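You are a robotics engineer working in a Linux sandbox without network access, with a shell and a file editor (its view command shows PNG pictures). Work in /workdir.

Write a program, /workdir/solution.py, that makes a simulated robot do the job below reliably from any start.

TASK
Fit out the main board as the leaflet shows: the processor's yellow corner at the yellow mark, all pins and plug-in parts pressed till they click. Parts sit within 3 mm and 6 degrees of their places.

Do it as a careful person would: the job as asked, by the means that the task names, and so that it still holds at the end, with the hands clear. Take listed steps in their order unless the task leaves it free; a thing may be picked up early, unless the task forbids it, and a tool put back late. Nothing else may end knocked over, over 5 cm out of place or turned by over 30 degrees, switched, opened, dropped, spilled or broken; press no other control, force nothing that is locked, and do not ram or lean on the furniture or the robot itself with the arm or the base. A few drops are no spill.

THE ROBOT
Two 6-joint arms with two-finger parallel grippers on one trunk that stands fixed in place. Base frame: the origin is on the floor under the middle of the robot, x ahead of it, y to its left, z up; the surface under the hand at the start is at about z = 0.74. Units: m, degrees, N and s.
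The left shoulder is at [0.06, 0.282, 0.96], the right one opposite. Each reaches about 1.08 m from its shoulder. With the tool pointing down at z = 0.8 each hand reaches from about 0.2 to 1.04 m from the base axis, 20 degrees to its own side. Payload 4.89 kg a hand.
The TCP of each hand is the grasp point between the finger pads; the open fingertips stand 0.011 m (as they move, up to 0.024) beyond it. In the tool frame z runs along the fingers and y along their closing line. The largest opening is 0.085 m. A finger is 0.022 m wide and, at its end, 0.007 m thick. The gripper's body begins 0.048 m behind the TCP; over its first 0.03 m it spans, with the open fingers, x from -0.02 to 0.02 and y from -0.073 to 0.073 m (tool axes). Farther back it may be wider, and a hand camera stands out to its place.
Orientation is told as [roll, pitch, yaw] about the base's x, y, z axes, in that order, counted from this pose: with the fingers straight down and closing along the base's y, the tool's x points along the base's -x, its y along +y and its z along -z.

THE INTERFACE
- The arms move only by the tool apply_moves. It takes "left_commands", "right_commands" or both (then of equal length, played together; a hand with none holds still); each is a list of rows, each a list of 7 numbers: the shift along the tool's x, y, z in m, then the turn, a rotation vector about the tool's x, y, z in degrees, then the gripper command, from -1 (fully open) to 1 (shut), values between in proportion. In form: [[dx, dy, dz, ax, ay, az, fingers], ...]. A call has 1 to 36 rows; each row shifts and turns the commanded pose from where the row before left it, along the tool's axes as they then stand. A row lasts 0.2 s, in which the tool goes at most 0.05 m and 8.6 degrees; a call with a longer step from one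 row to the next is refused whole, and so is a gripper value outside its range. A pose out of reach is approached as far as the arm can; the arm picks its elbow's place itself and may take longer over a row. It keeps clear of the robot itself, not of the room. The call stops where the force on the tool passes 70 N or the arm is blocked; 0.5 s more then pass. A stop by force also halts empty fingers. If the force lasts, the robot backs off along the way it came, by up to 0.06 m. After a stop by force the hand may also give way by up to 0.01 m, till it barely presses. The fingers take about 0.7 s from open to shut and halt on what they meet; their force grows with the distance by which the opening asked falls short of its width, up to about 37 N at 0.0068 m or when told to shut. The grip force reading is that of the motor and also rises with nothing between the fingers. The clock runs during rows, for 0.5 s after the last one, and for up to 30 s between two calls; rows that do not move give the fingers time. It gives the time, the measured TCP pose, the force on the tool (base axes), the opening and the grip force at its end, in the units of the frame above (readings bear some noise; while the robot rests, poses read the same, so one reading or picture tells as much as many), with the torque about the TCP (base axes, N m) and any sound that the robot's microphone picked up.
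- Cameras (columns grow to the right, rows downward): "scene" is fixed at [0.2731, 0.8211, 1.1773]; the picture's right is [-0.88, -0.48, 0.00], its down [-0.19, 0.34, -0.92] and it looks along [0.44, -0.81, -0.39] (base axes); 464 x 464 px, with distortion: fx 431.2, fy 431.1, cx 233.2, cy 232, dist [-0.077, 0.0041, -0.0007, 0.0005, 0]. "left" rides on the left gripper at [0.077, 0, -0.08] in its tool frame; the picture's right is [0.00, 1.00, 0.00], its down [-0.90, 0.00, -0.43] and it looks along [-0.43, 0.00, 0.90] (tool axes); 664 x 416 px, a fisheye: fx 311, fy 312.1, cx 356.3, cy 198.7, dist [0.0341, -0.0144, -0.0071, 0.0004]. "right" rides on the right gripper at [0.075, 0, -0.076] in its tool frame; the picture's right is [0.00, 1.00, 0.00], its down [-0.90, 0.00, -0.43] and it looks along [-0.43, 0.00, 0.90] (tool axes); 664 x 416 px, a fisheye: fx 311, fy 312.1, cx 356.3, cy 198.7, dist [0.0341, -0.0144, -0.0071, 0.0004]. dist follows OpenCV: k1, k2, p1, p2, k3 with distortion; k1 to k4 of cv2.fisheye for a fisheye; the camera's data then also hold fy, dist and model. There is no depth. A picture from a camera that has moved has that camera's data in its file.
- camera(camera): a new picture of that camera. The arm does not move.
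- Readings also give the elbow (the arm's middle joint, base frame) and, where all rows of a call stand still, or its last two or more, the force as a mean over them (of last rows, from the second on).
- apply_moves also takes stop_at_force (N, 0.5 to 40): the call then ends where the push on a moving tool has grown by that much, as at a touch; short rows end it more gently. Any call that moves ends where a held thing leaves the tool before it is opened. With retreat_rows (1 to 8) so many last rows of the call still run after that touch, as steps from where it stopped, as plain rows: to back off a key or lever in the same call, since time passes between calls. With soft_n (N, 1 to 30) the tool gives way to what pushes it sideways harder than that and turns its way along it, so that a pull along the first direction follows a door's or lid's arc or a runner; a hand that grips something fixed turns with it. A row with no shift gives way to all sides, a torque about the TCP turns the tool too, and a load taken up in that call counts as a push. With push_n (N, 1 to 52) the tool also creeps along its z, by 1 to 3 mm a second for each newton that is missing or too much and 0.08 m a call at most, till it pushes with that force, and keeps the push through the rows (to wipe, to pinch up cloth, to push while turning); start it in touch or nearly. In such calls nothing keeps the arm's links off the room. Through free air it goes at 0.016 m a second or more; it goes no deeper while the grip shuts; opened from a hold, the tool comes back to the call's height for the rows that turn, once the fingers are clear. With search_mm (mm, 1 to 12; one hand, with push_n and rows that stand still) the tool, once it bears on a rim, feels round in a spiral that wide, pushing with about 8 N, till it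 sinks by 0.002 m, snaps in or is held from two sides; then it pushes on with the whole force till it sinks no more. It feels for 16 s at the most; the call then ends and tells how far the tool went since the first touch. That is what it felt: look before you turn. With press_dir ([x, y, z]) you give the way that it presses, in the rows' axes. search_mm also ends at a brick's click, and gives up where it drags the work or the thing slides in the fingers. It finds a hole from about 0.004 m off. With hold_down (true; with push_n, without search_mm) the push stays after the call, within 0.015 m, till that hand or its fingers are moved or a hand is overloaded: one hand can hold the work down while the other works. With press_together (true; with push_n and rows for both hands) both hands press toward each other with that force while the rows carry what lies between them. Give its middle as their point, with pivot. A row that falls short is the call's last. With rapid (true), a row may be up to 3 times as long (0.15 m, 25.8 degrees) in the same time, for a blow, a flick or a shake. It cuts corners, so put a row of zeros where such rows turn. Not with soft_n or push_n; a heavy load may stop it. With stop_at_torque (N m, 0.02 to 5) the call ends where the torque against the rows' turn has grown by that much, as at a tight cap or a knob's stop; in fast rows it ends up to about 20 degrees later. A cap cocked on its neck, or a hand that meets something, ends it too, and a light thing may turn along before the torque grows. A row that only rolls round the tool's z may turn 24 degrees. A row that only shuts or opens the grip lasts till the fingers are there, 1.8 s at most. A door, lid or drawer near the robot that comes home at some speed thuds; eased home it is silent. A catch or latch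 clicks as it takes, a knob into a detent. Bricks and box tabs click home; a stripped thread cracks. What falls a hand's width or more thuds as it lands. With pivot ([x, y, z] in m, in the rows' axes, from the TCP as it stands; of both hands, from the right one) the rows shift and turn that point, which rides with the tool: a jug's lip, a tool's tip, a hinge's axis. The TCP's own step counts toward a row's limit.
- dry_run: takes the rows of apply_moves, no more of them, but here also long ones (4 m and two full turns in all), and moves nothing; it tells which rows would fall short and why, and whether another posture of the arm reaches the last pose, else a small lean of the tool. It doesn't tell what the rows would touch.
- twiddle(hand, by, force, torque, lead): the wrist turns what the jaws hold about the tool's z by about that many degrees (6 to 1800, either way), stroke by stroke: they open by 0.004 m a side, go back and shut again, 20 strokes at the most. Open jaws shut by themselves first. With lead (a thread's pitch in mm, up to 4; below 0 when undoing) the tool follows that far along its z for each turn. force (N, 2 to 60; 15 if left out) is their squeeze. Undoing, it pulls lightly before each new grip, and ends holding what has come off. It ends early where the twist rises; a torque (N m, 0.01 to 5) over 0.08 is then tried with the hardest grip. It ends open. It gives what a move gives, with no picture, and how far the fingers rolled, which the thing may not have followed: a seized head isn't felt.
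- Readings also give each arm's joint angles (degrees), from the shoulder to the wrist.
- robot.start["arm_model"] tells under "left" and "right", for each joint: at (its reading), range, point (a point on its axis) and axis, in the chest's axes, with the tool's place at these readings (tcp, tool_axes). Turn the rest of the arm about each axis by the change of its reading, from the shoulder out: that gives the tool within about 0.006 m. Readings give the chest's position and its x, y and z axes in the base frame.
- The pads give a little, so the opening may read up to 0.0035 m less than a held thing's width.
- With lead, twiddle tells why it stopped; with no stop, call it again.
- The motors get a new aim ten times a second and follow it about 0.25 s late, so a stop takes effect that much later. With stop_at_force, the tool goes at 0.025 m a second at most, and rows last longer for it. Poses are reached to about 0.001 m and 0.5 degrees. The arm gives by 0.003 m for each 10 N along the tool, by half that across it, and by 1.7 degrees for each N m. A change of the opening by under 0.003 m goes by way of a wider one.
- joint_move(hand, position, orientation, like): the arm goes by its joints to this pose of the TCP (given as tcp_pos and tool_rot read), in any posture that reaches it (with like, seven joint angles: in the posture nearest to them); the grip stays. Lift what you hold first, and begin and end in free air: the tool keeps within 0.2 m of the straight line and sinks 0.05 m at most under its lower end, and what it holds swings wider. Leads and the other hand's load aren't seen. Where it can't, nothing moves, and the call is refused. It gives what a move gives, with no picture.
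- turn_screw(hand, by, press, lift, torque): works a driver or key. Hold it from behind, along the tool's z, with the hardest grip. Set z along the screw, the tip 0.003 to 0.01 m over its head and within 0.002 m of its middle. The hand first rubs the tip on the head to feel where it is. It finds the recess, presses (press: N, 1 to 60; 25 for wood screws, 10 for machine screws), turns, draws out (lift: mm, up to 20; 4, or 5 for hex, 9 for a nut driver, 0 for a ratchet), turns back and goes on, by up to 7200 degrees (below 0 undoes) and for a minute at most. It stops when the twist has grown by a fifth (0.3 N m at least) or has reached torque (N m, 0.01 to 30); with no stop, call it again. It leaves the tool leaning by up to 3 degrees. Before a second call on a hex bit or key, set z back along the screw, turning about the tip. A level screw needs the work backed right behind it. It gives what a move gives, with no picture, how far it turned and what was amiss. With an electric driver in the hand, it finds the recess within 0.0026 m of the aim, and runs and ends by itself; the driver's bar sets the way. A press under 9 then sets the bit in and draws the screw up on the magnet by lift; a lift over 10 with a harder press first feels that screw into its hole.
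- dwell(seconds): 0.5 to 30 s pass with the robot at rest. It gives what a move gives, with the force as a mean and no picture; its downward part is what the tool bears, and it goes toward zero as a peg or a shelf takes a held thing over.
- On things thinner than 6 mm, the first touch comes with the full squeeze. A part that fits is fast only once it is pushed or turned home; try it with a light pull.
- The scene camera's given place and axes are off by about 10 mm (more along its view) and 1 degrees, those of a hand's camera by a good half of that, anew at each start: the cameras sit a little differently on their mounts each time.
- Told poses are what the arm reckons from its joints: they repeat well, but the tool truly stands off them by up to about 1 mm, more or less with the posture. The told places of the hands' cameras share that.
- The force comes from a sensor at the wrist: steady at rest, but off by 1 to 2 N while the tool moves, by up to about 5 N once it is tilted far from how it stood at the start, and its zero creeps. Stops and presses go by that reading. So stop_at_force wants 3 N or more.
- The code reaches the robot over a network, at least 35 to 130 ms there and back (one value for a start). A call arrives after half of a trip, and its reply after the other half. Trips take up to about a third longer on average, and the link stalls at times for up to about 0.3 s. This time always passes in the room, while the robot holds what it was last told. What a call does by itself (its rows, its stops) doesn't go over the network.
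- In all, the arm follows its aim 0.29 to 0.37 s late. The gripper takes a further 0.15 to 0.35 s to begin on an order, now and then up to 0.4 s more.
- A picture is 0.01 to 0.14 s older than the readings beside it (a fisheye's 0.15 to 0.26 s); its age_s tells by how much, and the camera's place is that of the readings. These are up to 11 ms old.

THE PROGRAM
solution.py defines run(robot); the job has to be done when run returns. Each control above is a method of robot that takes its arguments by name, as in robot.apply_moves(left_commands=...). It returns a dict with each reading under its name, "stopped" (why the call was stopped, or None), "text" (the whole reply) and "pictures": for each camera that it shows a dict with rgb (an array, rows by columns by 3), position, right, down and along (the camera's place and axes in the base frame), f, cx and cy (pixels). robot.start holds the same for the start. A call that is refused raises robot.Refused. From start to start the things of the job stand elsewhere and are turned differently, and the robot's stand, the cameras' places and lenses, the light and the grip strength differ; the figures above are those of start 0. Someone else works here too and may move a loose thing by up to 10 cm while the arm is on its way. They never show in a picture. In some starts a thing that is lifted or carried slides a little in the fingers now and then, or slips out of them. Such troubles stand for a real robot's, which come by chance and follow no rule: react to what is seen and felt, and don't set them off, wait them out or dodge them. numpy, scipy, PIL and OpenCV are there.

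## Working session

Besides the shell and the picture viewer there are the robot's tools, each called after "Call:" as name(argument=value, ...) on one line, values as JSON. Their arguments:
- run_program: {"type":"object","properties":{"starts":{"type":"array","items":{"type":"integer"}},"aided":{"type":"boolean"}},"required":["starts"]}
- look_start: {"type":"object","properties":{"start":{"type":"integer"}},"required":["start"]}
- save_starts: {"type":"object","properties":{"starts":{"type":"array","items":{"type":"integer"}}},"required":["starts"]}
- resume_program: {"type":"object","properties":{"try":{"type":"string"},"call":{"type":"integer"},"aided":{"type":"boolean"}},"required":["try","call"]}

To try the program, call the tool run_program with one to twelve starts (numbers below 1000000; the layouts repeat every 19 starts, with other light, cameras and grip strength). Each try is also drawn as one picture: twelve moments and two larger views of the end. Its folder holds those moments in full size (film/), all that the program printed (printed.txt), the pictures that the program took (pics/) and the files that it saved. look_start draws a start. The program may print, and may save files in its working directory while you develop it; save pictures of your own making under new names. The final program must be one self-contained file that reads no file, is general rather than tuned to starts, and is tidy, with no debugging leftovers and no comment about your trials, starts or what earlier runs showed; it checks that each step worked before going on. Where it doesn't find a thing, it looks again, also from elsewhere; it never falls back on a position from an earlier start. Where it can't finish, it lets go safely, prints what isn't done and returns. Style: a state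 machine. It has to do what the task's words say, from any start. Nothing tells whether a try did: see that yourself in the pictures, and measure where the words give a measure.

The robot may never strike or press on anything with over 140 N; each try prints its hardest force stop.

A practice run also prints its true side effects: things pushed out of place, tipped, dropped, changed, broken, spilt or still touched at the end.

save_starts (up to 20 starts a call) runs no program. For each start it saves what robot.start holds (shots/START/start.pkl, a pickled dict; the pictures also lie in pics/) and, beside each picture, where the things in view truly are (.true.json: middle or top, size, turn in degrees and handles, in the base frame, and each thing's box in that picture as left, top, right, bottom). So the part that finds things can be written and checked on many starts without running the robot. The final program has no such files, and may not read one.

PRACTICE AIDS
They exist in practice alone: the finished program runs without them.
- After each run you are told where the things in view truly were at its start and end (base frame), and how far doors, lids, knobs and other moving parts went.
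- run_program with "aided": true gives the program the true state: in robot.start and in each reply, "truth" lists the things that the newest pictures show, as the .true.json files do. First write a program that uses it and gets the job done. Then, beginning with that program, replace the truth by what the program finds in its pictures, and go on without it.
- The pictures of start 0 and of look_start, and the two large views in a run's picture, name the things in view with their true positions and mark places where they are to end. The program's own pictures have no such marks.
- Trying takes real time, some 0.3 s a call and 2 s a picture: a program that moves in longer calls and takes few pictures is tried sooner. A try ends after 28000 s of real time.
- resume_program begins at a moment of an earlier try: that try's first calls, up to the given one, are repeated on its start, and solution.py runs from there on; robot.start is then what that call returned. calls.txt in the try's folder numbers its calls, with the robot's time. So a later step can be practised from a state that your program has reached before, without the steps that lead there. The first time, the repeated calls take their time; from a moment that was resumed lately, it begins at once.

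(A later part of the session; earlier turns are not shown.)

```bash
cd /workdir; cat src/f_plans.py
```

```text
# ---------------------------------------------------------------- ways through the air

def arm_room(hand, tools, relief):
    """How far the arm stays above the things on the bench."""
    centres, radii = hand.arm(tools)
    centres = np.nan_to_num(centres)
    return np.min(centres[..., 2] - 0.8 * radii - relief.height(centres, 30), -1)


def strain(leeway):
    """The cost of a pose near the end of an arm's reach."""
    return np.where(leeway > 3, 3 * np.clip(1 - leeway / 20, 0, 1), np.inf)


def swept(hand, poses):
    """The way through some poses on which each joint turns evenly, in steps of one row."""
    way, joints = [poses[0]], hand.joints(np.array(poses))
    for first, last in zip(joints, joints[1:]):
        fine = hand.posture(np.linspace(first, last, 121))[0]
        rows = np.maximum(distance_between(fine[1:], fine[:-1]) / ROW_SHIFT, angle_between(fine[1:], fine[:-1]) / ROW_TURN)
        rows = np.r_[0, np.cumsum(rows)]
        shares = np.interp(np.linspace(0, rows[-1], int(rows[-1] * 1.05) + 2), rows, np.linspace(0, 1, 121))
        way += list(hand.posture(first + shares[1:, None] * (last - first))[0])
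    return way


def route(hand, goal, relief, other):
    """A way to goal that rises straight up, keeps clear of all, and comes straight down; or None."""
    points, obstacle = hand.outline(), other.balls(other.pose)
    ends = np.array([hand.pose, goal])
    least_gap = min(0.02, gap_between(hand.balls(ends), obstacle).min() - 3 * MM)
    lowest = carried(ends, points)[..., 2].min(1) - TABLE_Z
    needed = np.maximum(0.012 - relief.headroom(ends, points, 8), 0)
    near_by = pose((0.42, 0.15 * hand.side, 1.0)) @ DOWN
    levels = [0, 0.04] * int(np.linalg.norm((ends[0] - ends[1])[:2, 3]) < 0.03) + [0.06, 0.08, 0.11, 0.15, 0.2, 0.28]
    aside = pose(0.09 * unit((carried(ends, -0.06 * Z[None])[:, 0] - apply(other.pose, -0.06 * Z)) * (1, 1, 0)))
    for detour, sidesteps, level in itertools.product(([], [near_by], [hand.home]), np.ndindex(2, 2), levels):
        tops = []
        for end, height in zip(ends, np.maximum(needed, level - lowest)):
            rising = lifted(end, np.linspace(0, height, 12))
            tops.append(rising[np.cumprod(hand.leeway(rising[1:]) > 0).sum()])
        if np.isnan(hand.joints(np.array(tops))).any():
            return None
        leave, arrive = [[move @ top] * wanted for move, top, wanted in zip(aside, tops, sidesteps)]
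        if any(hand.leeway(T) < 0 for T in leave + arrive):
            continue
        over = np.array(swept(hand, [tops[0], *leave, *detour, *arrive, tops[1]]))
        way = np.array(divided([ends[0], tops[0]], 0.03)[1:] + list(over[1:]) + divided([tops[1], ends[1]], 0.025)[1:])
        between = np.concatenate([over, [blend(A, B, 0.5) for A, B in zip(over, over[1:])]])
        if relief.headroom(between, points, 7).min() > 0.006 and arm_room(hand, over, relief).min() > 0.005 \
                and hand.leeway(over).min() > -20 and gap_between(hand.balls(way), obstacle).min() > least_gap:
            moving = (distance_between(way[1:], way[:-1]) > 1e-5) | (angle_between(way[1:], way[:-1]) > 0.01)
            return list(way[np.r_[distance_between(way[0], hand.pose) > 1e-5, moving]]) or [goal]
    return None


def viewpoints(hand, target, distance, elevation, relief, obstacle, near, unlike=(), subject=None, scene=()):
    """Tool poses from which a hand's camera sees a point, the best first.

    They are near to the tool pose near, and look from other sides than the eyes in unlike do.
    subject holds points and normals that should not be hidden by the scene.
    """
    count = 6000
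    azimuth = RANDOM.uniform(0, 2 * np.pi, count)
    rise = np.clip(elevation + RANDOM.normal(size=count) * 14, 18, 90)
    reach, offset = RANDOM.uniform(0.95, 1.35, count), RANDOM.normal(size=(count, 2)).clip(-2, 2)
    outward = np.column_stack([np.cos(azimuth), np.sin(azimuth), np.tan(np.radians(rise - 1e-3))])
    outward = unit(outward)
    rays = hand.lens.rays(hand.lens.centre + (0, -45) + offset * (60, 28))
    tools = frame(target + outward * (distance * reach)[:, None], -outward, RANDOM.normal(size=(count, 3))) \
        @ inverse(hand.lens.mount @ frame(np.zeros(3), rays, Y))
    turning = np.nan_to_num(np.abs(hand.joints(tools) - hand.joints(near)))
    cost = strain(hand.leeway(tools)) + ((rise - elevation) / 16) ** 2 + 4 * reach + 0.25 * dot(offset, offset) \
        + turning.max(1) / 70 + turning.sum(1) / 300
    for eye in unlike:
        towards = unit(eye - target)
        cost += 5 * dot(outward, towards) ** 4 + 6 * np.hypot(*towards[:2]) * np.cos(azimuth - np.radians(heading(towards))) ** 4
    points, free = hand.outline(), []
    for some in np.array_split(np.argsort(cost), 30):
        some = some[np.isfinite(cost[some])]
        if len(free) < 40 and len(some):
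            free += list(some[(gap_between(hand.balls(tools[some]), obstacle) > 0.022)
                              & (relief.headroom(tools[some], points, 8) > 0.02) & (arm_room(hand, tools[some], relief) > 0.02)])
    order = np.array(free[:40], int)
    for index in order if subject else []:
        cost[index] += 8 * hidden_share((tools[index] @ hand.lens.mount)[:3, 3], *subject, scene)
    return tools[order[np.argsort(cost[order])]]


def hidden_share(eye, points, normals, scene):
    facing = np.maximum(dot(unit(eye - points), normals), 0) + 1e-6
    hidden = trace(scene, eye, unit(points - eye))[0] < np.linalg.norm(points - eye, axis=1) - MM
    return np.average(hidden, weights=facing)


# ---------------------------------------------------------------- ways to hold a part

# depth counts from the part's top to the fingertips, and cover from the middle of the contact to them.
GRIP = np.dtype([("tool", float, (4, 4))] + [(name, float) for name in "width depth cover risk lever gap shortfall cost".split()])
TIP_DEPTHS = np.array([3, 4.5, 6.2, 8, 10.3, 12.5, 16, 19.5, 23, 27, 32]) * MM
HALF_STRIP = 12.6 * MM
# From tight to roomy: the gap between an open finger and the part, the margin round it in cells, and the cost.
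ROOMS = [(1.6 * MM, 0, 8.0), (2.5 * MM, 1, 4.0), (4 * MM, 2, 1.5), (6.5 * MM, 3, 0.0)]
STEEPEST = 58
HAND_OVER_COST = 6.0


def pinches(shape, axes, faces):
    """The grips with the fingers along these axes; faces holds (x, z, least y, greatest y) across the shape."""
    x, y, z = apply(inverse(axes), shape.cloud).T
    step = max(3 * MM, shape.radius / 11)
    fine = np.arange(x.min() - 9 * MM, x.max() + 9 * MM, 0.5 * MM)
    growth = np.diff([np.ptp(y[np.abs(x - offset) < HALF_STRIP]) for offset in fine])
    beside_steps = np.r_[fine[:-1][growth > 3.5 * MM], fine[1:][growth < -3.5 * MM]]
    for offset in np.r_[np.arange(np.ceil((x.min() - 6 * MM) / step), (x.max() + 6 * MM) / step) * step, beside_steps]:
        strip = np.abs(x - offset) < HALF_STRIP
        top = z[np.abs(x - offset) < 21 * MM].min()
        tips = z[strip].min() + TIP_DEPTHS
        tips = tips[(tips < top + 34 * MM) & (tips < z[strip].max() + 4 * MM)]
        between = z[strip] < tips[:, None] + 1.2 * MM
        lows, highs = np.where(between, y[strip], 1).min(1), np.where(between, y[strip], -1).max(1)
        under = faces[np.abs(faces[:, 0] - offset) < 9.8 * MM]
        for tip, low, high in zip(tips, lows, highs):
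            touch = under[(under[:, 1] < tip - 1.2 * MM) & (under[:, 2] < low + 0.35 * MM) & (under[:, 3] > high - 0.35 * MM), :2]
            if len(touch) > 3 and 2 * EMPTY < high - low < WIDEST - 6 * MM:
                centre, spread = touch.mean(0), np.sqrt(touch.var(0).sum())
                if spread > 0.8 * MM and tip - centre[1] < 18 * MM:
                    risk = (8 * MM + 0.25 * np.linalg.norm(centre)) / spread + 3 * (high - low < MM) \
                        + abs(centre[0] - offset) / 0.008 + max(0, tip - centre[1] - 9 * MM) / 0.004
                    middle = apply(axes, (centre[0], (low + high) / 2, centre[1]))
                    tool = axes @ pose((offset, (low + high) / 2, tip - finger_reach(high - low)))
                    yield tool, high - low, tip - top, tip - centre[1], risk, np.hypot(*middle[:2]), 0, 0, 0


def rolled(grips, side):
    """The grips with the hand leaning over, so that one finger reaches deeper than the other."""
    tips = pose(np.outer(side * grips["width"] / 2, Y) + np.outer(finger_reach(grips["width"]), Z))
    grips = grips.copy()
    grips["tool"] = grips["tool"] @ tips @ turn(X, -10 * side) @ inverse(tips)
    grips["risk"] += 3
    return grips


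@functools.lru_cache(maxsize=2)
def grips_of(kind):
    """All the ways in which the fingers can hold a part; tool is the tool's pose in the part's frame."""
    shape, rows, far = kind.shape, [], 100.0
    span = np.arange(-shape.radius, shape.radius, max(0.7 * MM, shape.radius / 45))
    grid = np.stack(np.meshgrid(span, [0.0], span), -1).reshape(-1, 3)
    for closing in kind.closings:
        base = frame(shape.middle, Z if abs(closing[2]) < 0.5 else X, closing)
        low, high = [side * (far - shape.cast(apply(base, side * far * Y), unit(grid - side * far * Y) @ base[:3, :3].T)[0])
                     for side in (-1, 1)]
        hit = np.isfinite(low) & np.isfinite(high)
        for R in turn(Y, np.arange(0, 360, 15)):
            rows += pinches(shape, base @ R, np.column_stack([(grid[hit] @ R[:3, :3])[:, ::2], low[hit], high[hit]]))
    grips = np.array(rows, GRIP)
    by_edges = grips[(grips["width"] > 0.04) & (np.abs(grips["tool"][:, 0, 2]) > 0.9) & kind.card]
    grips = np.concatenate([grips, rolled(by_edges, 1), rolled(by_edges, -1)])
    turned = grips.copy()
    turned["tool"] = grips["tool"] @ turn(Z, 180)
    return np.concatenate([grips, turned])


def with_twins(kind, grips):
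    """The grips once for each twin of the part."""
    twins = np.tile(grips, (len(kind.twins), 1))
    twins["tool"] = kind.twins[:, None] @ grips["tool"]
    return twins


def hand_room(tools, opening, relief, margin, sparse=1):
    """How far a gripper stays above the things on the bench."""
    fingers, body = [points[::sparse] for points in hand_points(round(opening / MM))]
    return np.minimum(relief.headroom(tools, fingers, margin), relief.headroom(tools, body, margin + 2) - 4 * MM)


def rated(hand, grips, T, relief, allowance=0.0):
    """The grips with their cost and gap for a part at T, and by how much, up to allowance, the hand has to stay higher."""
    grips = grips.copy()
    flat = grips.reshape(-1)
    tools = T @ flat["tool"]
    tilt, slope = np.degrees(np.arccos(np.clip(-tools[:, 2, 2], -1, 1))), np.abs(tools[:, 2, 1])
    cost = (tilt / 28) ** 2 + 20 * slope ** 2 + np.maximum(-hand.side * tools[:, 1, 3], 0) / 0.1
    alive = np.nonzero((tilt < STEEPEST) & (slope < 0.45))[0]
    clear = backed(tools[alive], flat["depth"][alive] + 0.012)
    cost[alive] += strain(np.minimum(hand.leeway(tools[alive]), hand.leeway(lifted(clear, 0.03))))
    alive = alive[np.isfinite(cost[alive]) & (arm_room(hand, tools[alive], relief) > 0.01)]
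    flat["cost"] = np.inf
    for gap, margin, price in ROOMS:
        room = np.full(len(flat), -np.inf)
        for width in np.unique(np.round(flat["width"][alive], 3)):
            group = alive[np.round(flat["width"][alive], 3) == width]
            room[group] = np.inf if width + 2 * gap < WIDEST + MM else -np.inf
            for spread, share, sparse in ((1, 0, 12), (1, 0, 1), (0, 0, 3), (1, 0.6, 3), (1, 1.3, 3)):
                group = group[room[group] > 0.5 * MM - allowance]
                poses, opening = backed(tools[group], flat["depth"][group] * share), min(width + 2 * gap * spread, WIDEST)
                room[group] = np.minimum(room[group], hand_room(poses, opening, relief, margin, sparse))
        alive = alive[room[alive] > 0.5 * MM - allowance]
        shortfall = np.maximum(0.5 * MM - room[alive], 0)
        total = cost[alive] + price + np.clip(1 - room[alive] / (3 * MM), 0, 1) + (shortfall > 0) + shortfall / (2 * MM)
        better = total < flat["cost"][alive]
        for field, values in (("cost", total), ("shortfall", shortfall), ("gap", 0 * total + gap)):
            flat[field][alive[better]] = values[better]
    return grips


def shallowness(cover):
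    """The cost of a grip whose fingertips reach only so far past the middle of the contact."""
    return (6.5 * MM / (np.maximum(cover, 0) + 0.5 * MM)) ** 2


def pickings(hand, kind, T, relief):
    """The grips by which a hand can take a part that lies at T; one row for each twin."""
    grips = rated(hand, with_twins(kind, grips_of(kind)), T, relief, 1.5 * MM)
    grips["cost"] += grips["risk"] + shallowness(grips["cover"] - grips["shortfall"])
    return grips


def seatings(hand, kind, grips, seat, relief):
    """For each grip, the twin of it by which a hand can best bring a part to its seat."""
    twins = rated(hand, with_twins(kind, grips), seat, relief, kind.allowance)
    tools = seat @ twins["tool"]
    twins["cost"] += (twins["risk"] + shallowness(twins["cover"])) / 2 + twins["lever"] / (5 * MM) \
        + 1.5 * np.maximum(-tools[..., 2, 0], 0)
    if not kind.push:
        twins["cost"] += np.linalg.norm(twins["tool"][..., :2, 3], axis=-1) / MM + 100 * (1 + tools[..., 2, 2])
    return twins[twins["cost"].argmin(0), np.arange(len(grips))]


def pressing(kind):
    """The ways to set the closed fingertips on top of a part; they stay off a button."""
    size = np.ptp(kind.shape.corners, axis=0)
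    along, opening = X if size[0] >= size[1] else Y, kind.button + 3 * MM if kind.button else 0.0
    x, y, z = apply(inverse(frame(np.zeros(3), Z, along)), kind.shape.cloud).T
    top = z[(np.abs(x) < 8 * MM) & (np.abs(np.abs(y) - opening / 2 - 3 * MM) < 3.2 * MM)].max()
    return np.array([(frame((top + finger_reach(opening)) * Z, -Z, side * along), opening, 0.01, 0.01, 0, 0, 0, 0, 0)
                     for side in (-1, 1)], GRIP)


def putting_down(hand, kind, grip, rested, relief):
    """The pose in which a held part can be put down on a free spot, best as it had rested before, and the rated grip."""
    spots = np.mgrid[0.42:0.85:0.01, -0.3:0.3:0.01, TABLE_Z:1].reshape(3, -1).T
    cost = np.linalg.norm(spots[:, :2] - (0.52, 0.1 * hand.side), axis=1)
    for beyond in (0.01, 0.03, 0.06):
        cost += relief.height(spots, int((kind.shape.radius + beyond) / relief.CELL)) > TABLE_Z + MM
    rests = np.concatenate([rested[None]] + [(group[:, None] @ kind.twins).reshape(-1, 4, 4) for group in kind.rests])
    poses = YAWS[::4, None] @ rests
    poses[..., :3, 3] = spots[cost.argmin()] - poses[..., :3, :3] @ kind.shape.middle
    poses[..., 2, 3] += TABLE_Z - carried(poses, kind.shape.tips)[..., 2].min(-1)
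    grips = np.full(poses.shape[:2], grip)
    grips["tool"] = poses @ grip["tool"]
    grips = rated(hand, grips, np.eye(4), relief, 0.012)
    cost = grips["cost"] + angle_between(grips["tool"], hand.pose) / 60 + 4 * (np.arange(len(rests)) > 0) + 4 * kind.odd(poses)
    if not np.isfinite(cost.min()):
        raise Setback(f"the {kind.name} cannot be put down as it is held")
    best = np.unravel_index(cost.argmin(), cost.shape)
    return poses[best], grips[best]


def varied(grips, count):
    """The cheapest grips, leaving out those much like a cheaper one."""
    grips = grips[np.isfinite(grips["cost"])]
    grips, chosen = grips[np.argsort(grips["cost"])], []
    while len(grips) and len(chosen) < count:
        chosen.append(grips[0])
        best = grips["tool"][0]
        grips = grips[(distance_between(grips["tool"], best) > 4 * MM) | (angle_between(grips["tool"], best) > 20)]
    return np.array(chosen, GRIP)


def hands_apart(tool, opening, others, other_opening, sparse=1):
    """For each of the other tool poses: how far that gripper stays from this one."""
    points = carried(inverse(tool) @ others, np.vstack(hand_points(round(other_opening / MM)))[::sparse])
    near = hand_shape(round(opening, 3)).clearance(points.reshape(-1, 3), 0.008)
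    return near.reshape(points.shape[:-1]).min(-1)


def hand_over_room(given, taken):
    """How far the grippers stay apart while one comes and shuts, and the other opens and leaves."""
    rooms = []
    for still, moving in ((given, taken), (taken, given)):
        way = backed(moving["tool"], np.array([0, 0.01, 0.02, 0.035, 0.055, 0.08]))
        rooms += [hands_apart(still["tool"], still["width"], way, min(moving["width"] + 2 * PASSING_GAP, WIDEST)).min(),
                  hands_apart(still["tool"], still["width"], way[:1], moving["width"]).min()]
    return min(rooms)


PASSING_GAP, LEAST_PASSING_ROOM = 5 * MM, 2.5 * MM
MEETING_POSES = np.array([pose(place) @ turn(Z, yaw) @ turn(Y, pitch) @ turn(X, roll) @ DOWN
                          for place in itertools.product((0.42, 0.54), (-0.08, 0.08), (0.86, 0.94))
                          for yaw in range(-40, 41, 20) for pitch in range(-60, 41, 20) for roll in range(-30, 31, 15)])


def meeting(giver, taker, given, taken, relief):
    """Where a part should be while it changes hands, or None."""
    first, second = given["tool"], taken["tool"]
    middle = frame((first[:3, 3] + second[:3, 3]) / 2, first[:3, 2] + second[:3, 2] + 0.05 * first[:3, 0],
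                   (second[:3, 2] - first[:3, 2]) * giver.side)
    poses = MEETING_POSES @ inverse(middle)
    cost = 8 * poses[:, 2, 3] + angle_between(MEETING_POSES, DOWN) / 60
    for hand, tool in ((giver, first), (taker, second)):
        cost += strain(np.minimum(hand.leeway(poses @ tool), hand.leeway(backed(poses @ tool, 0.1))))
    for T in poses[np.argsort(cost)[:min(60, np.isfinite(cost).sum())]]:
        rooms = [min(arm_room(hand, T @ tool, relief), hand_room((T @ tool)[None], WIDEST, relief, 8)[0] - 0.03)
                 for hand, tool in ((giver, first), (taker, second))]
        if min(rooms) > 0.02 and gap_between(giver.arm(T @ first), taker.arm(T @ second)) > 0.025:
            return T
    return None


class Plan:
    """How a part is taken and, if it has to change hands, where and by which grip."""

    def __init__(self, hand, grip, cost, taken=None, meeting_pose=None):
        self.hand, self.grip, self.cost, self.taken, self.meeting = hand, grip, cost, taken, meeting_pose


def hand_over_plan(giver, taker, kind, picks, seats, relief):
    """The cheapest way to pass a part from one of the picking grips to one of the seating grips, or None."""
    takes = varied(with_twins(kind, seats)[::max(1, len(kind.twins) // 4)].ravel(), 160)
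    pairs = []
    for given in varied(picks.ravel(), 40):
        if len(pairs) > 30 and given["cost"] + takes["cost"][0] > sorted(pair[0] for pair in pairs)[10]:
            break
        room = np.full(len(takes), -1.0)
        for width in np.unique(np.round(takes["width"], 3)):
            group = (np.round(takes["width"], 3) == width) & (takes["tool"][:, :3, 2] @ given["tool"][:3, 2] < 0.6)
            room[group] = hands_apart(given["tool"], given["width"], takes["tool"][group], width + 2 * PASSING_GAP, 6)
        cost = np.where(room > LEAST_PASSING_ROOM, given["cost"] + takes["cost"] + (8 * MM - room) / (1.5 * MM), np.inf)
        pairs += [(cost[k], given, takes[k]) for k in np.argsort(cost)[:5] if np.isfinite(cost[k])]
    best = None
    for least, given, taken in sorted(pairs, key=lambda pair: pair[0])[:60]:
        if best and least + HAND_OVER_COST > best.cost:
            break
        room = hand_over_room(given, taken)
        cost = given["cost"] + taken["cost"] + (8 * MM - room) / (1.5 * MM) + HAND_OVER_COST
        if room > LEAST_PASSING_ROOM and (best is None or cost < best.cost):
            T = meeting(giver, taker, given, taken, relief)
            best = best if T is None else Plan(giver, given, cost, taken, T)
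    return best


def best_plan(hands, kind, picks, seats, relief):
    """The cheapest plan, or None; picks and seats hold the rated grips of each hand."""
    plans = []
    for hand, pick in picks.items():
        cost = pick["cost"] + seats[hand]["cost"]
        index = np.unravel_index(cost.argmin(), cost.shape)
        if np.isfinite(cost[index]):
            plans.append(Plan(hand, pick[index], cost[index]))
    for giver, taker in itertools.permutations(hands):
        least = picks[giver]["cost"].min() + seats[taker]["cost"].min() + HAND_OVER_COST if giver in picks else np.inf
        if least < min([plan.cost for plan in plans], default=np.inf):
            plans += filter(None, [hand_over_plan(giver, taker, kind, picks[giver], seats[taker], relief)])
    return min(plans, key=lambda plan: plan.cost, default=None)
```

```bash
cd /workdir; cat src/g_bench.py
```

```text
# ---------------------------------------------------------------- the bench as it is known

class Thing:
    """Something with a pose; it may ride on a base, which is another thing or a hand."""

    def __init__(self, shape, T, kind=None):
        self.shape, self.kind = shape, kind
        self.put(T)

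    def put(self, T, base=None):
        self.base, self.local = base, inverse(base.pose) @ T if base else T

    @property
    def pose(self):
        return self.base.pose @ self.local if self.base else self.local

    @property
    def middle(self):
        return apply(self.pose, self.shape.middle)


def levelled(T, height, about):
    """T set level at a height, so that the point about stays where it is as seen from above."""
    level = pose(height * Z) @ turn(Z, heading(T[:3, 0]))
    level[:2, 3] = (about - apply(level @ inverse(T), about))[:2]
    return level


def misplacement(kind, T, seat):
    """How far a part at T is beside its seat and above it at the worst corner of its foot, and its tilt in degrees."""
    off = inverse(seat) @ T
    foot = kind.shape.corners[kind.shape.corners[:, 2] < MM]
    moves = apply(off, foot) - foot
    return np.hypot(moves[:, 0], moves[:, 1]).max(), moves[:, 2].max(), np.degrees(np.arccos(min(off[2, 2], 1)))


class Bench:
    """What is known to stand on the bench, and how pictures bring it up to date."""

    def __init__(self, mat):
        self.room = Thing(ROOM, mat)
        self.leaflets = [Thing(LEAFLET, mat @ shift(115, y)) for y in (-80, 80)]
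        self.board, self.trays, self.parts = None, [None, None], []
        self.fitted = {}

    def scene(self, *without):
        things = [self.room, *self.leaflets, self.board, *self.trays, *self.parts]
        return [(thing.shape, thing.pose) for thing in things
                if thing and thing not in without and not isinstance(thing.base, Hand)]

    def relief(self, *without):
        return Relief(self.scene(*without))

    def seat(self, step):
        return self.board.pose @ shift(*step[1])

    def loose(self, kind):
        return [part for part in self.parts
                if part.kind is kind and part not in self.fitted.values() and not isinstance(part.base, Hand)]

    def holders(self, kind):
        """Each (tray, pose) in which a part of this kind is kept."""
        return [(tray, tray.pose @ shift(*place) @ turn(Z, yaw)) for tray, holders in zip(self.trays, HOLDERS) if tray
                for name, place, yaw in holders if name == kind.name]

    def set_loose(self, part, T):
        """Notes where a loose part is; one that stands in its holder rides on the tray."""
        trays = [tray for tray, holder in self.holders(part.kind) if distance_between(T, holder) < 3 * MM and T[2, 2] > 0.99]
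        part.put(T, *trays[:1])

    def add(self, kind, T):
        self.parts.append(Thing(kind.shape, T, kind))
        self.set_loose(self.parts[-1], T)
        return self.parts[-1]

    def find_room(self, views):
        self.room.put(Fit(MATS, self.room.pose, views, (20, 20, 0.1, 0.05, 0.05, 2), reaches=(25, 10, 4, 2)).pose)
        self.leaflets = [Thing(LEAFLET, find_leaflet(sorted(views, key=lambda view: -view.eye[0])[:4], self.room.pose))]

    def find_carrier(self, known, shape, marks, evidence, scene):
        """Finds the board or a tray and counts it among the known things; gives None if it was never seen."""
        load = [part for part in self.parts if known and part.base is known]
        kind = stocked(shape, [(part.shape, part.local) for part in load] if known else marks)
        for _ in range(3):
            found = search(kind, evidence, scene, self.room.pose[:2, 3], (0.3, 0.4), [known.pose] if known else [])
            if found and found.merit > FAINT:
                known = known or Thing(shape, found.pose)
                known.put(levelled(found.pose, TABLE_Z - shape.corners[:, 2].min(), found.pose[:3, 3]))
                break
        for thing in [known, *load] if known else []:
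            scene.append((thing.shape, thing.pose))
            for one in evidence if thing is known or thing in self.fitted.values() else []:
                one.explain(scene[-1:])
        return known

    def find_board(self, views):
        """Gives the evidence of the views with the board accounted for."""
        scene = [(thing.shape, thing.pose) for thing in (self.room, *self.leaflets)]
        evidence = [Evidence(view, scene) for view in views]
        self.board = self.find_carrier(self.board, BOARD, [], evidence, scene)
        if self.board is None:
            raise Setback("the board is not to be seen")
        return evidence

    def take_stock(self, views, wanted):
        """Finds the board, the trays and the wanted loose parts, each named as often as it is wanted."""
        evidence = self.find_board(views)
        before = {kind: self.loose(kind) for kind in PARTS.values()}
        for index in (1, 0):
            scene = self.scene(self.trays[index], *itertools.chain(*before.values()))
            self.trays[index] = self.find_carrier(self.trays[index], TRAYS[index], TRAY_MARKS[index], evidence, scene)
        self.parts = [part for part in self.parts if part not in before[part.kind]]
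        for kind in PARTS.values():
            expected = [part.pose for part in before[kind]] + [T for _, T in self.holders(kind)]
            for _ in range(wanted.count(kind.name)):
                free = [T for T in expected if all(distance_between(T, part.pose) > 5 * MM for part in self.loose(kind))]
                found = search(kind, evidence, self.scene(), self.room.pose[:2, 3] - (0.08, 0), (0.34, 0.52), free)
                if found and found.merit > FAINT:
                    self.add(kind, found.pose)
                    for one in evidence:
                        one.explain([(kind.shape, found.pose)])

    def refit_carriers(self, views, near):
        """Follows the small shifts of the board and the trays near a point."""
        for thing in filter(None, (self.board, *self.trays)):
            if thing.shape.clearance(apply(inverse(thing.pose), near[None]), 0.1)[0] < 0.07:
                fit = Fit(thing.shape, thing.pose, views, (3, 3, 0.5, 0.1, 0.1, 1.5), self.scene(thing), (10, 5, 2), near)
                if fit.score > FAINT:
                    thing.put(levelled(fit.pose, thing.pose[2, 3], near))

    def sight(self, part, views):
        """Measures a loose part in close views; tells whether it is there."""
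        self.refit_carriers(views, part.middle)
        kind, scene = part.kind, self.scene(part)
        evidence = [Evidence(view, scene) for view in views]
        if part.base:
            holder = min((T for _, T in self.holders(kind)), key=lambda T: distance_between(T, part.pose))
            kept = [Sighting(kind, T, evidence, scene, (0.6, 0.6, 0.4, 0.1, 0.1, 1))
                    for T in (holder, *(holder @ slip for slip in kind.slips))]
            best = max(kept, key=lambda s: s.merit + 0.04 * (s is kept[0]))
            if best.merit > FAINT and distance_between(best.pose, holder) < 2 * MM:
                part.put(best.pose, part.base)
                return True
        best = best_sighting(kind, [part.pose], evidence, scene)
        if best.merit < FAIR + 0.05:
            best = max(filter(None, (best, search(kind, evidence, scene, part.middle[:2], (0.03, 0.03)))),
                       key=lambda s: s.merit)
        if best.merit > FAINT:
            self.set_loose(part, best.pose)
        return best.merit > FAINT

    def seek(self, kind, views, centre):
        """Looks for a part that is not known yet round a point; gives it or None."""
        self.refit_carriers(views, centre)
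        scene = self.scene()
        found = search(kind, [Evidence(view, scene) for view in views], scene, centre[:2], (0.13, 0.13))
        return self.add(kind, found.pose) if found and found.merit > FAIR - 0.05 else None

    def anchor(self, views, about):
        """Moves the board to where the first view shows it, and gives the views corrected so that they agree with it."""
        anchored = []
        for view in views:
            fit = Fit(BOARD, self.board.pose, [view], (3, 3, 1.5, 0.4, 0.4, 0.8), self.scene(self.board), (12, 6, 3, 2), about)
            if fit.score > FAINT:
                if not anchored:
                    self.board.put(levelled(fit.pose, BOARD_Z, about))
                anchored.append(copy.copy(view))
                anchored[-1].tool = self.board.pose @ inverse(fit.pose) @ view.tool
        if not anchored:
            raise Displaced("the board is not where it was")
        return anchored

    def measure_load(self, hand, views):
        """Measures how a part sits in the fingers; tells whether it could be made out."""
        part, scene = hand.load, self.scene()
        pads = hand.pose @ pose((finger_reach(hand.opening) - 6 * MM) * Z)

        def fitted(guess, shape=part.shape, reaches=(7, 4, 2)):
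            return Fit(shape, guess, views, (3, 1, 3, 2.5, 6, 3), scene, reaches, pads[:3, 3], pads[:3, :3])

        best = plain = fitted(part.pose)
        guesses = [plain.pose @ slip for slip in part.kind.slips]
        if plain.score < SURE - 0.05:
            slides = [*turn(Y, [-28, -12, 12, 28]), shift(x=-5), shift(x=5), shift(z=-5), shift(z=5), shift(z=10)]
            guesses += [pads @ slide @ inverse(pads) @ part.pose for slide in slides]
        for guess in guesses:
            best = max(best, fitted(guess), key=lambda fit: fit.score + 0.04 * (fit is plain))
        if best.score > 0.2:
            part.put(best.pose, hand)
        return best.score > 0.2

    def measure_fitted(self, part, seat, views):
        """The best fit of a part on or a little above its seat."""
        heights = np.arange(0, part.kind.inside + MM, 2.5 * MM)
        fits = [Fit(part.shape, lifted(seat, height), views, (1, 1, 1.5, 2.5, 2.5, 2), self.scene(part), (5, 3, 2), seat[:3, 3])
                for height in heights]
        return max(fits, key=lambda fit: fit.score + 0.02 * (fit is fits[0]))


# ---------------------------------------------------------------- moving about the bench

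def aimed(hand, eye, pitch, yaw=0.0):
    """The tool pose that brings a hand's camera to eye."""
    tool = turn(Z, yaw) @ turn(Y, pitch) @ DOWN
    return pose(eye - apply(tool, hand.lens.mount[:3, 3])) @ tool


class Pilot:
    """Brings the hands where they are needed without touching anything."""

    def __init__(self, rig, bench):
        self.rig, self.bench = rig, bench

    def reach(self, hand, goal, beside=False):
        """Goes to a pose if there is a way; the other hand makes room unless it has to stay beside."""
        other, relief = self.rig.other(hand), self.bench.relief()
        self.rig.withdraw(hand)
        crowded = not beside and gap_between(hand.balls(goal), other.balls(other.pose)) < 0.04
        way = None if crowded else route(hand, goal, relief, other)
        if way is None and not beside and self.reach(other, other.home, beside=True):
            way = route(hand, goal, relief, other)
        if way is not None:
            self.rig.move(hand, way, rest=2)
        return way is not None

    def travel(self, hand, goal, beside=False):
        if not self.reach(hand, goal, beside):
            raise Setback(f"the {hand.name} hand has no free way")

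    def spread(self, hand, opening):
        """Sets the fingers of an empty hand, high enough above all things."""
        opening = min(opening, WIDEST)
        if abs(opening - hand.asked) > 0.4 * MM:
            self.rig.withdraw(hand)
            relief = self.bench.relief()
            room = min(hand_room(hand.pose[None], between, relief, 3)[0] for between in np.linspace(hand.opening, opening, 3))
            if room < 3 * MM:
                self.rig.move(hand, [lifted(hand.pose, 6 * MM - room)])
            self.rig.open_to(hand, opening)

    def picture_from(self, hand, tools, beside=False):
        """A picture from the first of these poses that can be reached, or None."""
        relief = self.bench.relief()
        free = (tool for tool in tools if hand.leeway(tool) > 3 and arm_room(hand, tool, relief) > 0.015
                and hand_room(tool[None], hand.opening, relief, 6)[0] > 0.01)
        for tool in itertools.islice(free, 6):
            if self.reach(hand, tool, beside):
                return self.rig.picture(hand)
        return None

    def look(self, hand, target, distance, elevation, unlike=(), part=None, beside=False):
        """A picture of a point, from another side than the views in unlike, with the part in plain sight."""
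        other, scene, subject = self.rig.other(hand), self.bench.scene(part), None
        self.rig.withdraw(hand)
        if beside:
            scene.append((hand_shape(other.opening), other.pose))
        if part:
            points, normals = apply(part.pose, part.kind.skin[0][:600]), part.kind.skin[1][:600] @ part.pose[:3, :3].T
            nearest = np.argsort(np.linalg.norm(points - target, axis=1))[:160:2]
            subject = points[nearest], normals[nearest]
        obstacle = other.balls(other.pose if beside else other.home)
        for farther in (1, 1.3, 1.7):
            tools = viewpoints(hand, target, distance * farther, elevation, self.bench.relief(), obstacle, hand.pose,
                               [view.eye for view in unlike], subject, scene)
            view = self.picture_from(hand, tools, beside)
            if view:
                return view
        raise Setback(f"the {hand.name} camera has no free view")

    def survey(self, jitter):
        """Pictures of the whole work area from above."""
        views, rows = [], (-0.31, -0.18, -0.05, 0.09)
        for hand in self.rig.hands:
            if not hand.load:
                self.spread(hand, WIDEST)
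            for x, y in [(x, 0.09) for x in rows] + [(x, 0.28) for x in rows[::-1]]:
                eye = apply(self.bench.room.pose, (x, y * hand.side, 0.27)) + RANDOM.uniform(-jitter, jitter, 3) * (1, 1, 0)
                inward = X if x < -0.1 else -X
                views.append(self.picture_from(hand, [aimed(hand, eye + inward * k * 0.02, pitch)
                                                      for k in range(6) for pitch in (15, 0)]))
        return [view for view in views if view]

    def board_views(self, hand):
        """Close pictures of the board with the hand turned and opened in different ways."""
        views = []
        for yaw, opening in ((70, WIDEST), (-20, 0.05), (-110, 0.02)):
            self.spread(hand, opening)
            yaws = [hand.side * yaw * share for share in (1, 0.8, 0.6, 0.3)]
            middle = self.bench.board.pose[:3, 3] + 0.18 * Z
            views.append(self.picture_from(hand, [aimed(hand, middle - apply(turn(Z, a), 0.05 * X), 5, a) for a in yaws]))
        return [view for view in views if view]
```

```bash
cd /workdir; cat src/h_job.py
```

```text
# ---------------------------------------------------------------- the job

State = enum.Enum("State", "CALIBRATE SURVEY CHOOSE SEARCH LOOK APPROACH PICK CARRY HAND_OVER SET_DOWN ALIGN SEAT "
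                           "RELEASE VERIFY PRESS REVIEW RECOVER GIVE_UP FINISH DONE")
MOST_SETBACKS, MOST_STATES = 14, 150
SET_DOWN_COST = 22.0
HOVER = 0.012


class Task:
    """One step of the leaflet, and how far it has got."""

    def __init__(self, step):
        self.step, self.kind = step, PARTS[step[0]]
        self.part = self.hand = self.plan = self.grip = self.rested = self.seats = self.last_seen = None
        self.views, self.spoilt = [], []
        self.states = self.setbacks = self.rounds = self.presses = self.releases = 0


class Job:
    """The state machine: each state is the method of the same name, which gives the next state."""

    def __init__(self, robot):
        self.rig = Rig(robot)
        self.bench = self.pilot = self.setback = None
        self.task = Task(STEPS[0])
        self.calibrated, self.surveys, self.reviews = False, 0, 0

    def run(self):
        state = State.CALIBRATE
        while state is not State.DONE:
            self.task.states += 1
            try:
                if self.task.states == MOST_STATES:
                    state = State.GIVE_UP
                state = getattr(self, state.name.lower())()
            except Setback as setback:
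                self.setback, state = setback, State.RECOVER

    @property
    def undone(self):
        return [step for step in STEPS if not self.bench or step not in self.bench.fitted]

    @property
    def target(self):
        return self.bench.seat(self.task.step)

    # -------------------------------------------------------------- finding things

    def calibrate(self):
        """Finds the work area and the board, and learns how the cameras sit on the hands."""
        rig, overview = self.rig, []
        for hand in rig.hands:
            rig.move(hand, [aimed(hand, np.array([0.45, 0.27 * hand.side, 1.17]), 5)], rest=2)
            overview.append(rig.picture(hand))
        self.bench = Bench(find_mat(overview))
        self.pilot = Pilot(rig, self.bench)
        views = self.pilot.survey(0.03 * bool(self.task.setbacks))
        own = {hand: [view for view in views if view.lens is hand.lens] for hand in rig.hands}
        for hand in rig.hands:
            if len(own[hand]) < 4:
                raise Setback("the work area is out of reach")
            rough_mount(hand.lens, own[hand])
        self.bench.find_room(views)
        self.bench.find_board(views)
        for hand in rig.hands:
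            board = fine_mount(hand.lens, own[hand] + self.pilot.board_views(hand), self.bench.board.pose)
            self.bench.board.put(levelled(board, BOARD_Z, board[:3, 3]))
        self.bench.find_room(views)
        self.bench.take_stock(views, [name for name, _ in self.undone])
        self.calibrated = True
        return State.CHOOSE

    def survey(self):
        """Looks over the whole work area again."""
        task, wanted = self.task, [name for name, _ in self.undone]
        holding = any(hand.load for hand in self.rig.hands)
        if holding:
            wanted.remove(task.kind.name)
        self.bench.take_stock(self.pilot.survey(0.05), wanted)
        task.seats = None
        if not holding and not self.bench.loose(task.kind):
            task.setbacks += 3
            raise Setback(f"the {task.kind.name} is not to be seen")
        return State.CARRY if holding else State.CHOOSE

    def choose(self):
        """Takes up the next step of the leaflet with the part that is easiest to get."""
        if not self.undone:
            return State.REVIEW
        if self.task.step != self.undone[0]:
            self.task = Task(self.undone[0])
        task, parts = self.task, self.bench.loose(self.task.kind)
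        if not parts:
            return State.SURVEY
        if len(parts) > 1:
            parts.sort(key=lambda part: min(grips["cost"].min() for grips in self.picks(part, self.rig.hands).values()))
        task.part = parts[0]
        return State.LOOK

    def search(self):
        """Looks from several sides round the place where the part was last seen."""
        task, views = self.task, []
        if task.part in self.bench.parts:
            self.bench.parts.remove(task.part)
        centre = np.r_[task.last_seen[:2], TABLE_Z + 0.015]
        for distance, elevation in ((0.24, 85), (0.2, 60), (0.2, 55), (0.17, 70)):
            views.append(self.pilot.look(self.nearest_hand(centre), centre, distance, elevation, views[-2:]))
            task.part = self.bench.seek(task.kind, views, centre) if len(views) % 2 == 0 else None
            if task.part:
                return State.LOOK
        return State.SURVEY

    def nearest_hand(self, point):
        return self.rig.hands[int(point[1] < 0.03)]

    # -------------------------------------------------------------- taking a part

    def picks(self, part, hands):
        """The rated grips of each hand; those that have failed, or that need a wide turn, cost more."""
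        relief = self.bench.relief(part)
        picks = {hand: pickings(hand, part.kind, part.pose, relief) for hand in hands}
        for hand, grips in picks.items():
            tools = part.pose @ grips["tool"]
            grips["cost"] += angle_between(tools, hand.pose) / 120
            for failed in self.task.spoilt:
                grips["cost"] += 5 * ((distance_between(tools, failed) < 6 * MM) & (angle_between(tools, failed) < 25))
        return picks

    def seats(self):
        task = self.task
        if task.seats is None:
            relief = self.bench.relief(task.part)
            task.seats = {hand: seatings(hand, task.kind, grips_of(task.kind), self.target, relief) for hand in self.rig.hands}
        return task.seats

    def make_plan(self, hands):
        """The best way to take the part; if no grip leads on to its seat, it is taken to be put down elsewhere."""
        task = self.task
        picks = self.picks(task.part, hands)
        plans = [best_plan(self.rig.hands, task.kind, picks, self.seats(), self.bench.relief(task.part))]
        for hand, grips in picks.items():
            grip = grips.ravel()[grips["cost"].argmin()]
            plans.append(Plan(hand, grip, grip["cost"] + SET_DOWN_COST))
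        plan = min(filter(None, plans), key=lambda plan: plan.cost)
        return plan if np.isfinite(plan.cost) else None

    def look(self):
        """Takes a close look at the part from the side, with the hand that is to take it."""
        task, part = self.task, self.task.part
        task.plan, task.rounds, task.last_seen = self.make_plan(self.rig.hands), 0, part.middle
        hand, distance = task.plan.hand if task.plan else self.nearest_hand(part.middle), 0.125 + part.shape.radius / 2
        if task.plan:
            unlike = [View(None, hand.lens, backed(part.pose @ task.plan.grip["tool"], 0.04), 0)]
        else:
            unlike = [self.pilot.look(hand, part.middle, distance, 70, part=part)]
        task.views = unlike * (not task.plan) + [self.pilot.look(hand, part.middle, distance, 42, unlike, part)]
        if task.plan:
            return State.APPROACH
        if not self.bench.sight(part, task.views):
            return State.SEARCH
        task.plan = self.make_plan(self.rig.hands)
        if task.plan is None:
            raise Setback(f"there is no room to take the {task.kind.name}")
        return State.APPROACH if task.plan.hand is hand else State.LOOK

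    def approach(self):
        """Goes in front of the part, measures it from there, and plans the grip anew."""
        task, part, hand, grip = self.task, self.task.part, self.task.plan.hand, self.task.plan.grip
        self.pilot.spread(hand, grip["width"] + 2 * grip["gap"])
        goal = part.pose @ grip["tool"]
        self.pilot.travel(hand, backed(goal, grip["depth"] + 0.025))
        task.views = task.views[:1] + task.views[1:][-1:] + [self.rig.picture(hand)]
        if not self.bench.sight(part, task.views):
            return State.SEARCH
        task.plan, task.rounds = self.make_plan([hand]), task.rounds + 1
        if task.plan is None:
            raise Setback(f"there is no room to take the {task.kind.name}")
        new = part.pose @ task.plan.grip["tool"]
        settled_on = distance_between(new, goal) < 0.012 and angle_between(new, goal) < 17
        return State.PICK if settled_on or task.rounds > 2 else State.APPROACH

    def pick(self):
        task, rig, part, hand, grip = self.task, self.rig, self.task.part, self.task.plan.hand, self.task.plan.grip
        tool, opening = part.pose @ grip["tool"], grip["width"] + 2 * grip["gap"]
        goal, before = lifted(tool, grip["shortfall"]), backed(tool, grip["depth"] + 0.02)
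        self.pilot.spread(hand, opening)
        if distance_between(hand.pose, before) > 0.025 or angle_between(hand.pose, before) > 20:
            self.pilot.travel(hand, before)
        rig.ease(hand, before)
        task.spoilt.append(tool)
        hand.exit = before
        if rig.feel(hand, [goal], 5) > min(2.5 * MM + grip["depth"] / 10, 4 * MM):
            raise Setback(f"the fingers met something on their way to the {task.kind.name}")
        if grip["cover"] - grip["shortfall"] < 3.5 * MM:
            growth = finger_reach(grip["width"]) - finger_reach(hand.opening)
            rig.feel(hand, [backed(goal, -growth - 2 * MM)], 4, step=1.5 * MM)
            rig.play(hand, [backed(hand.pose, growth + 0.2 * MM)])
        self.grasp(hand, grip, tool)
        task.spoilt.pop()
        task.rested = tool @ inverse(grip["tool"])
        hand.exit = lifted(hand.pose, 0.016)
        rig.play(hand, [hand.exit], step=0.004)
        hand.exit = None
        return State.CARRY

    def grasp(self, hand, grip, tool):
        """Shuts the fingers on the part, for which the hand should stand at tool, and checks their opening."""
        task, opening, other = self.task, hand.asked, self.rig.other(hand)
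        passed, other.load = other.load, None
        self.rig.open_to(hand, 0)
        if not max(grip["width"] - 3.5 * MM, EMPTY) < hand.opening < grip["width"] + 2.2 * MM:
            other.load = passed
            self.rig.open_to(hand, opening)
            raise Setback(f"the fingers did not close on the {task.kind.name} as planned")
        hand.load = task.part
        miss = (inverse(hand.pose) @ tool)[:3, 3] * (1, 0, 1)
        task.part.put(hand.pose @ pose(miss) @ inverse(grip["tool"]), hand)
        task.hand, task.grip, task.rounds = hand, grip.copy(), 0

    # -------------------------------------------------------------- bringing it to its seat

    def carry(self):
        """Decides from the grip as it is whether the part goes to its seat, to the other hand, or down again."""
        task, hand, relief = self.task, self.task.hand, self.bench.relief()
        task.grip["tool"], task.grip["cost"] = inverse(task.part.local), 0
        direct, other = seatings(hand, task.kind, np.array([task.grip]), self.target, relief)[0], self.rig.other(hand)
        if direct["cost"] > self.seats()[other]["cost"].min() + HAND_OVER_COST:
            task.plan = hand_over_plan(hand, other, task.kind, np.array([task.grip]), self.seats()[other], relief)
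            if task.plan and task.plan.cost < direct["cost"]:
                return State.HAND_OVER
        if direct["cost"] > SET_DOWN_COST + 8:
            return State.SET_DOWN
        task.grip, task.part.local = direct, inverse(direct["tool"])
        return State.ALIGN

    def hand_over(self):
        task, rig, part, giver, taken = self.task, self.rig, self.task.part, self.task.hand, self.task.plan.taken
        taker, expected = rig.other(giver), task.plan.meeting @ taken["tool"]
        self.pilot.spread(taker, taken["width"] + 2 * PASSING_GAP)
        self.pilot.travel(giver, task.plan.meeting @ inverse(part.local))
        self.pilot.travel(taker, backed(expected, 0.1), beside=True)
        taker.exit = taker.pose
        rig.move(taker, [backed(expected, taken["depth"] + 0.03)], rest=2, step=0.02)
        across, own = rig.picture(taker), rig.picture(giver)
        fingers = Fit(hand_shape(giver.opening), giver.pose, [across], (1.2, 1.2, 1.2, 0.2, 0.2, 0.2), centre=part.middle)
        offset = fingers.pose @ inverse(giver.pose) if fingers.score > FAINT else np.eye(4)
        across.tool = inverse(offset) @ across.tool
        seen = self.bench.measure_load(giver, [own, across])
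        task.grip["tool"], tool = inverse(part.local), offset @ part.pose @ taken["tool"]
        if not seen or distance_between(tool, expected) > 0.012 or angle_between(tool, expected) > 15 \
                or hand_over_room(task.grip, taken) < 1.2 * MM:
            raise Setback(f"the {task.kind.name} has moved in the fingers")
        rig.move(taker, [backed(tool, taken["depth"] + 0.012)], step=0.01)
        taker.exit = backed(tool, 0.09)
        if rig.feel(taker, [tool], 4) > 3 * MM:
            raise Setback("the hands met")
        gap = task.grip["width"] + 2 * PASSING_GAP
        self.grasp(taker, taken, tool)
        taker.exit, giver.exit = None, backed(giver.pose, 0.09)
        rig.open_to(giver, gap)
        rig.withdraw(giver)
        return State.CARRY

    def set_down(self):
        """Puts the part down on a free spot, so that it can be taken another way."""
        task, hand = self.task, self.task.hand
        task.grip["tool"] = inverse(task.part.local)
        T, grip = putting_down(hand, task.kind, task.grip, task.rested, self.bench.relief())
        self.pilot.travel(hand, lifted(grip["tool"], 0.025))
        self.rig.feel(hand, [lifted(grip["tool"], -0.004)], 3.5, step=0.003)
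        self.let_go(hand, grip["gap"])
        self.bench.set_loose(task.part, T)
        return State.LOOK

    def let_go(self, hand, gap):
        part, hand.load = hand.load, None
        part.put(part.pose)
        hand.exit = backed(hand.pose, self.task.grip["depth"] + 0.022)
        self.rig.open_to(hand, hand.opening + 2 * gap)
        self.rig.withdraw(hand)

    def both_views(self, hand, point, afresh):
        """Views of a point on the board by the hand that works there and, from the side, by the other hand."""
        own, other = self.rig.picture(hand), self.rig.other(hand)
        if afresh or not other.lens.shows(View(None, other.lens, other.pose, 0).pixels(point), 60):
            side = self.pilot.look(other, point, 0.15, 33, [own], self.task.part, beside=True)
        else:
            side = self.rig.picture(other)
        return self.bench.anchor([own, side], point)

    def align(self):
        """Holds the part over its seat and measures how it stands to the board."""
        task, hand, part = self.task, self.task.hand, self.task.part

        def hover():
            return lifted(self.target, task.kind.entry + HOVER) @ inverse(part.local)

        if not task.rounds or distance_between(hand.pose, hover()) > 0.012 or angle_between(hand.pose, hover()) > 8:
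            self.pilot.travel(hand, lifted(hover(), 0.006))
        self.rig.ease(hand, hover())
        views = self.both_views(hand, lifted(self.target, task.kind.entry + HOVER / 2)[:3, 3], afresh=task.rounds % 2 == 0)
        task.rounds += 1
        if not self.bench.measure_load(hand, views):
            raise Setback(f"the {task.kind.name} is not to be made out in the fingers")
        beside, _, tilt = misplacement(task.kind, part.pose, self.target)
        if distance_between(hand.pose, hover()) > 0.006 or tilt > 5:
            return State.CARRY
        return State.SEAT if beside < 2.5 * MM and tilt < 2.5 or task.rounds > 2 else State.ALIGN

    def seat(self):
        """Lowers the part into its seat by feel and pushes till it clicks."""
        task, rig, hand, kind = self.task, self.rig, self.task.hand, self.task.kind
        tool = self.target @ inverse(task.part.local)

        def outside():
            return not rig.clicked and task.part.pose[2, 3] - self.target[2, 3] > kind.inside

        rig.ease(hand, lifted(tool, kind.entry + 4 * MM))
        rig.clicked, hand.exit = False, lifted(tool, kind.entry + HOVER)
        rig.feel(hand, [lifted(tool, -MM)], 4, step=1.5 * MM)
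        if not kind.push:
            rig.push(hand, -Z, 4, 3, soft_n=1)
        elif not rig.clicked:
            rig.push(hand, -Z, 13, 7, soft_n=2)
            if outside():
                rig.push(hand, -Z, 13, 3, search_mm=3)
        if outside():
            raise Setback(f"the {kind.name} did not go in")
        if kind.push and not rig.clicked:
            rig.push(hand, -Z, 22, 6, soft_n=4)
        return State.RELEASE

    def release(self):
        self.let_go(self.task.hand, self.task.grip["gap"])
        self.task.presses, self.task.releases = 0, self.task.releases + 1
        return State.VERIFY

    def verify(self):
        """Measures how the part sits: it is done, needs pressing, or has to be taken again."""
        task, kind, part = self.task, self.task.kind, self.task.part
        views = self.both_views(task.hand, lifted(self.target, kind.entry)[:3, 3], afresh=False)
        fit = self.bench.measure_fitted(part, self.target, views)
        beside, height, tilt = misplacement(kind, fit.pose, self.target)
        if kind.push:
            done = self.rig.clicked and (height < 2.5 * MM or task.presses > 0) or task.presses > 1 and height < MM
        else:
            done = beside < (0.7 + 0.3 * task.releases + 0.7 * (kind.name == "processor")) * MM and height < 1.6 * MM
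        if fit.score > (0.12 if self.rig.clicked else 0.22) and done:
            part.put(self.target if kind.push else fit.pose, self.bench.board)
            self.bench.fitted[task.step] = part
            return State.CHOOSE
        task.last_seen = part.middle
        if fit.score < 0.22:
            return State.SEARCH
        part.put(fit.pose)
        return State.PRESS if kind.push and beside < 3 * MM and tilt < 9 and task.presses < 3 else State.LOOK

    def press(self):
        """Presses the part home with the fingertips."""
        task, rig, relief = self.task, self.rig, self.bench.relief(self.task.part)
        task.presses += 1
        upright = lifted(self.target, task.part.pose[2, 3] - self.target[2, 3])
        options = [(hand, grip) for hand in rig.hands for grip in seatings(hand, task.kind, pressing(task.kind), upright, relief)]
        hand, grip = min(options, key=lambda option: option[1]["cost"] + 3 * (option[0] is not task.hand)
                         + angle_between(upright @ option[1]["tool"], option[0].pose) / 60)
        if not np.isfinite(grip["cost"]):
            raise Setback(f"there is no room to press the {task.kind.name}")
        task.hand, tool = hand, upright @ grip["tool"]
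        self.pilot.spread(hand, grip["width"])
        self.pilot.travel(hand, lifted(tool, 0.012))
        hand.exit = lifted(tool, 0.03)
        rig.feel(hand, [lifted(tool, -0.008)], 4, step=0.003)
        rig.push(hand, -Z, task.kind.push + 7 * task.presses, 8)
        rig.withdraw(hand)
        return State.VERIFY

    # -------------------------------------------------------------- ending, well or not

    def review(self):
        """Looks over the board from four sides; a part that is no longer home is taken up again."""
        middle, views = self.bench.board.pose[:3, 3] + 0.015 * Z, []
        self.task, self.reviews = Task((STEPS[-1][0], None)), self.reviews + 1
        if self.reviews > 3:
            return State.FINISH
        for hand in self.rig.hands:
            for _ in range(2):
                views.append(self.pilot.look(hand, middle, 0.21, 50, views))
        views = self.bench.anchor(views, middle)
        for step, part in self.bench.fitted.items():
            fit = self.bench.measure_fitted(part, self.bench.seat(step), views)
            beside, height, _ = misplacement(part.kind, fit.pose, self.bench.seat(step))
            if part.kind.push and fit.seen > 25 and (fit.score < 0.12 or max(beside, height) > 2.5 * MM):
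                del self.bench.fitted[step]
                self.task, self.rig.clicked = Task(step), False
                self.task.part, self.task.hand, self.task.last_seen = part, self.nearest_hand(part.middle), part.middle
                part.put(fit.pose)
                return State.PRESS if fit.score > 0.22 else State.SEARCH
        return State.FINISH

    def recover(self):
        """Draws the hands back after a setback and finds the state from which to try again."""
        task, setback = self.task, self.setback
        task.setbacks += 1
        print(f"{task.kind.name}: {setback}")
        if task.setbacks > MOST_SETBACKS + 6:
            return self.report()
        for hand in self.rig.hands:
            if hand.load and hand.opening < EMPTY:
                task.last_seen = hand.load.middle
                self.bench.parts.remove(hand.load)
                hand.load = None
        for hand in sorted(self.rig.hands, key=lambda hand: bool(hand.load)):
            self.rig.withdraw(hand)
        if task.setbacks > MOST_SETBACKS:
            return State.GIVE_UP
        if not self.calibrated:
            return State.CALIBRATE
        if not self.undone:
            return State.FINISH
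        if isinstance(setback, Displaced):
            return State.SURVEY
        if any(hand.load for hand in self.rig.hands):
            return State.SET_DOWN if task.setbacks % 4 == 0 else State.CARRY
        if isinstance(setback, Slipped):
            return State.SEARCH
        return State.SURVEY if task.setbacks % 4 == 3 else State.CHOOSE

    def give_up(self):
        self.task.setbacks = max(self.task.setbacks, MOST_SETBACKS)
        if any(hand.load for hand in self.rig.hands):
            self.set_down()
        return State.FINISH

    def finish(self):
        for hand in self.rig.hands if self.pilot else []:
            self.pilot.travel(hand, hand.home)
        return self.report()

    def report(self):
        print("Not done: " + ", ".join(name for name, _ in self.undone) if self.undone else "The board is fitted out.")
        return State.DONE


def run(robot):
    Job(robot).run()
```

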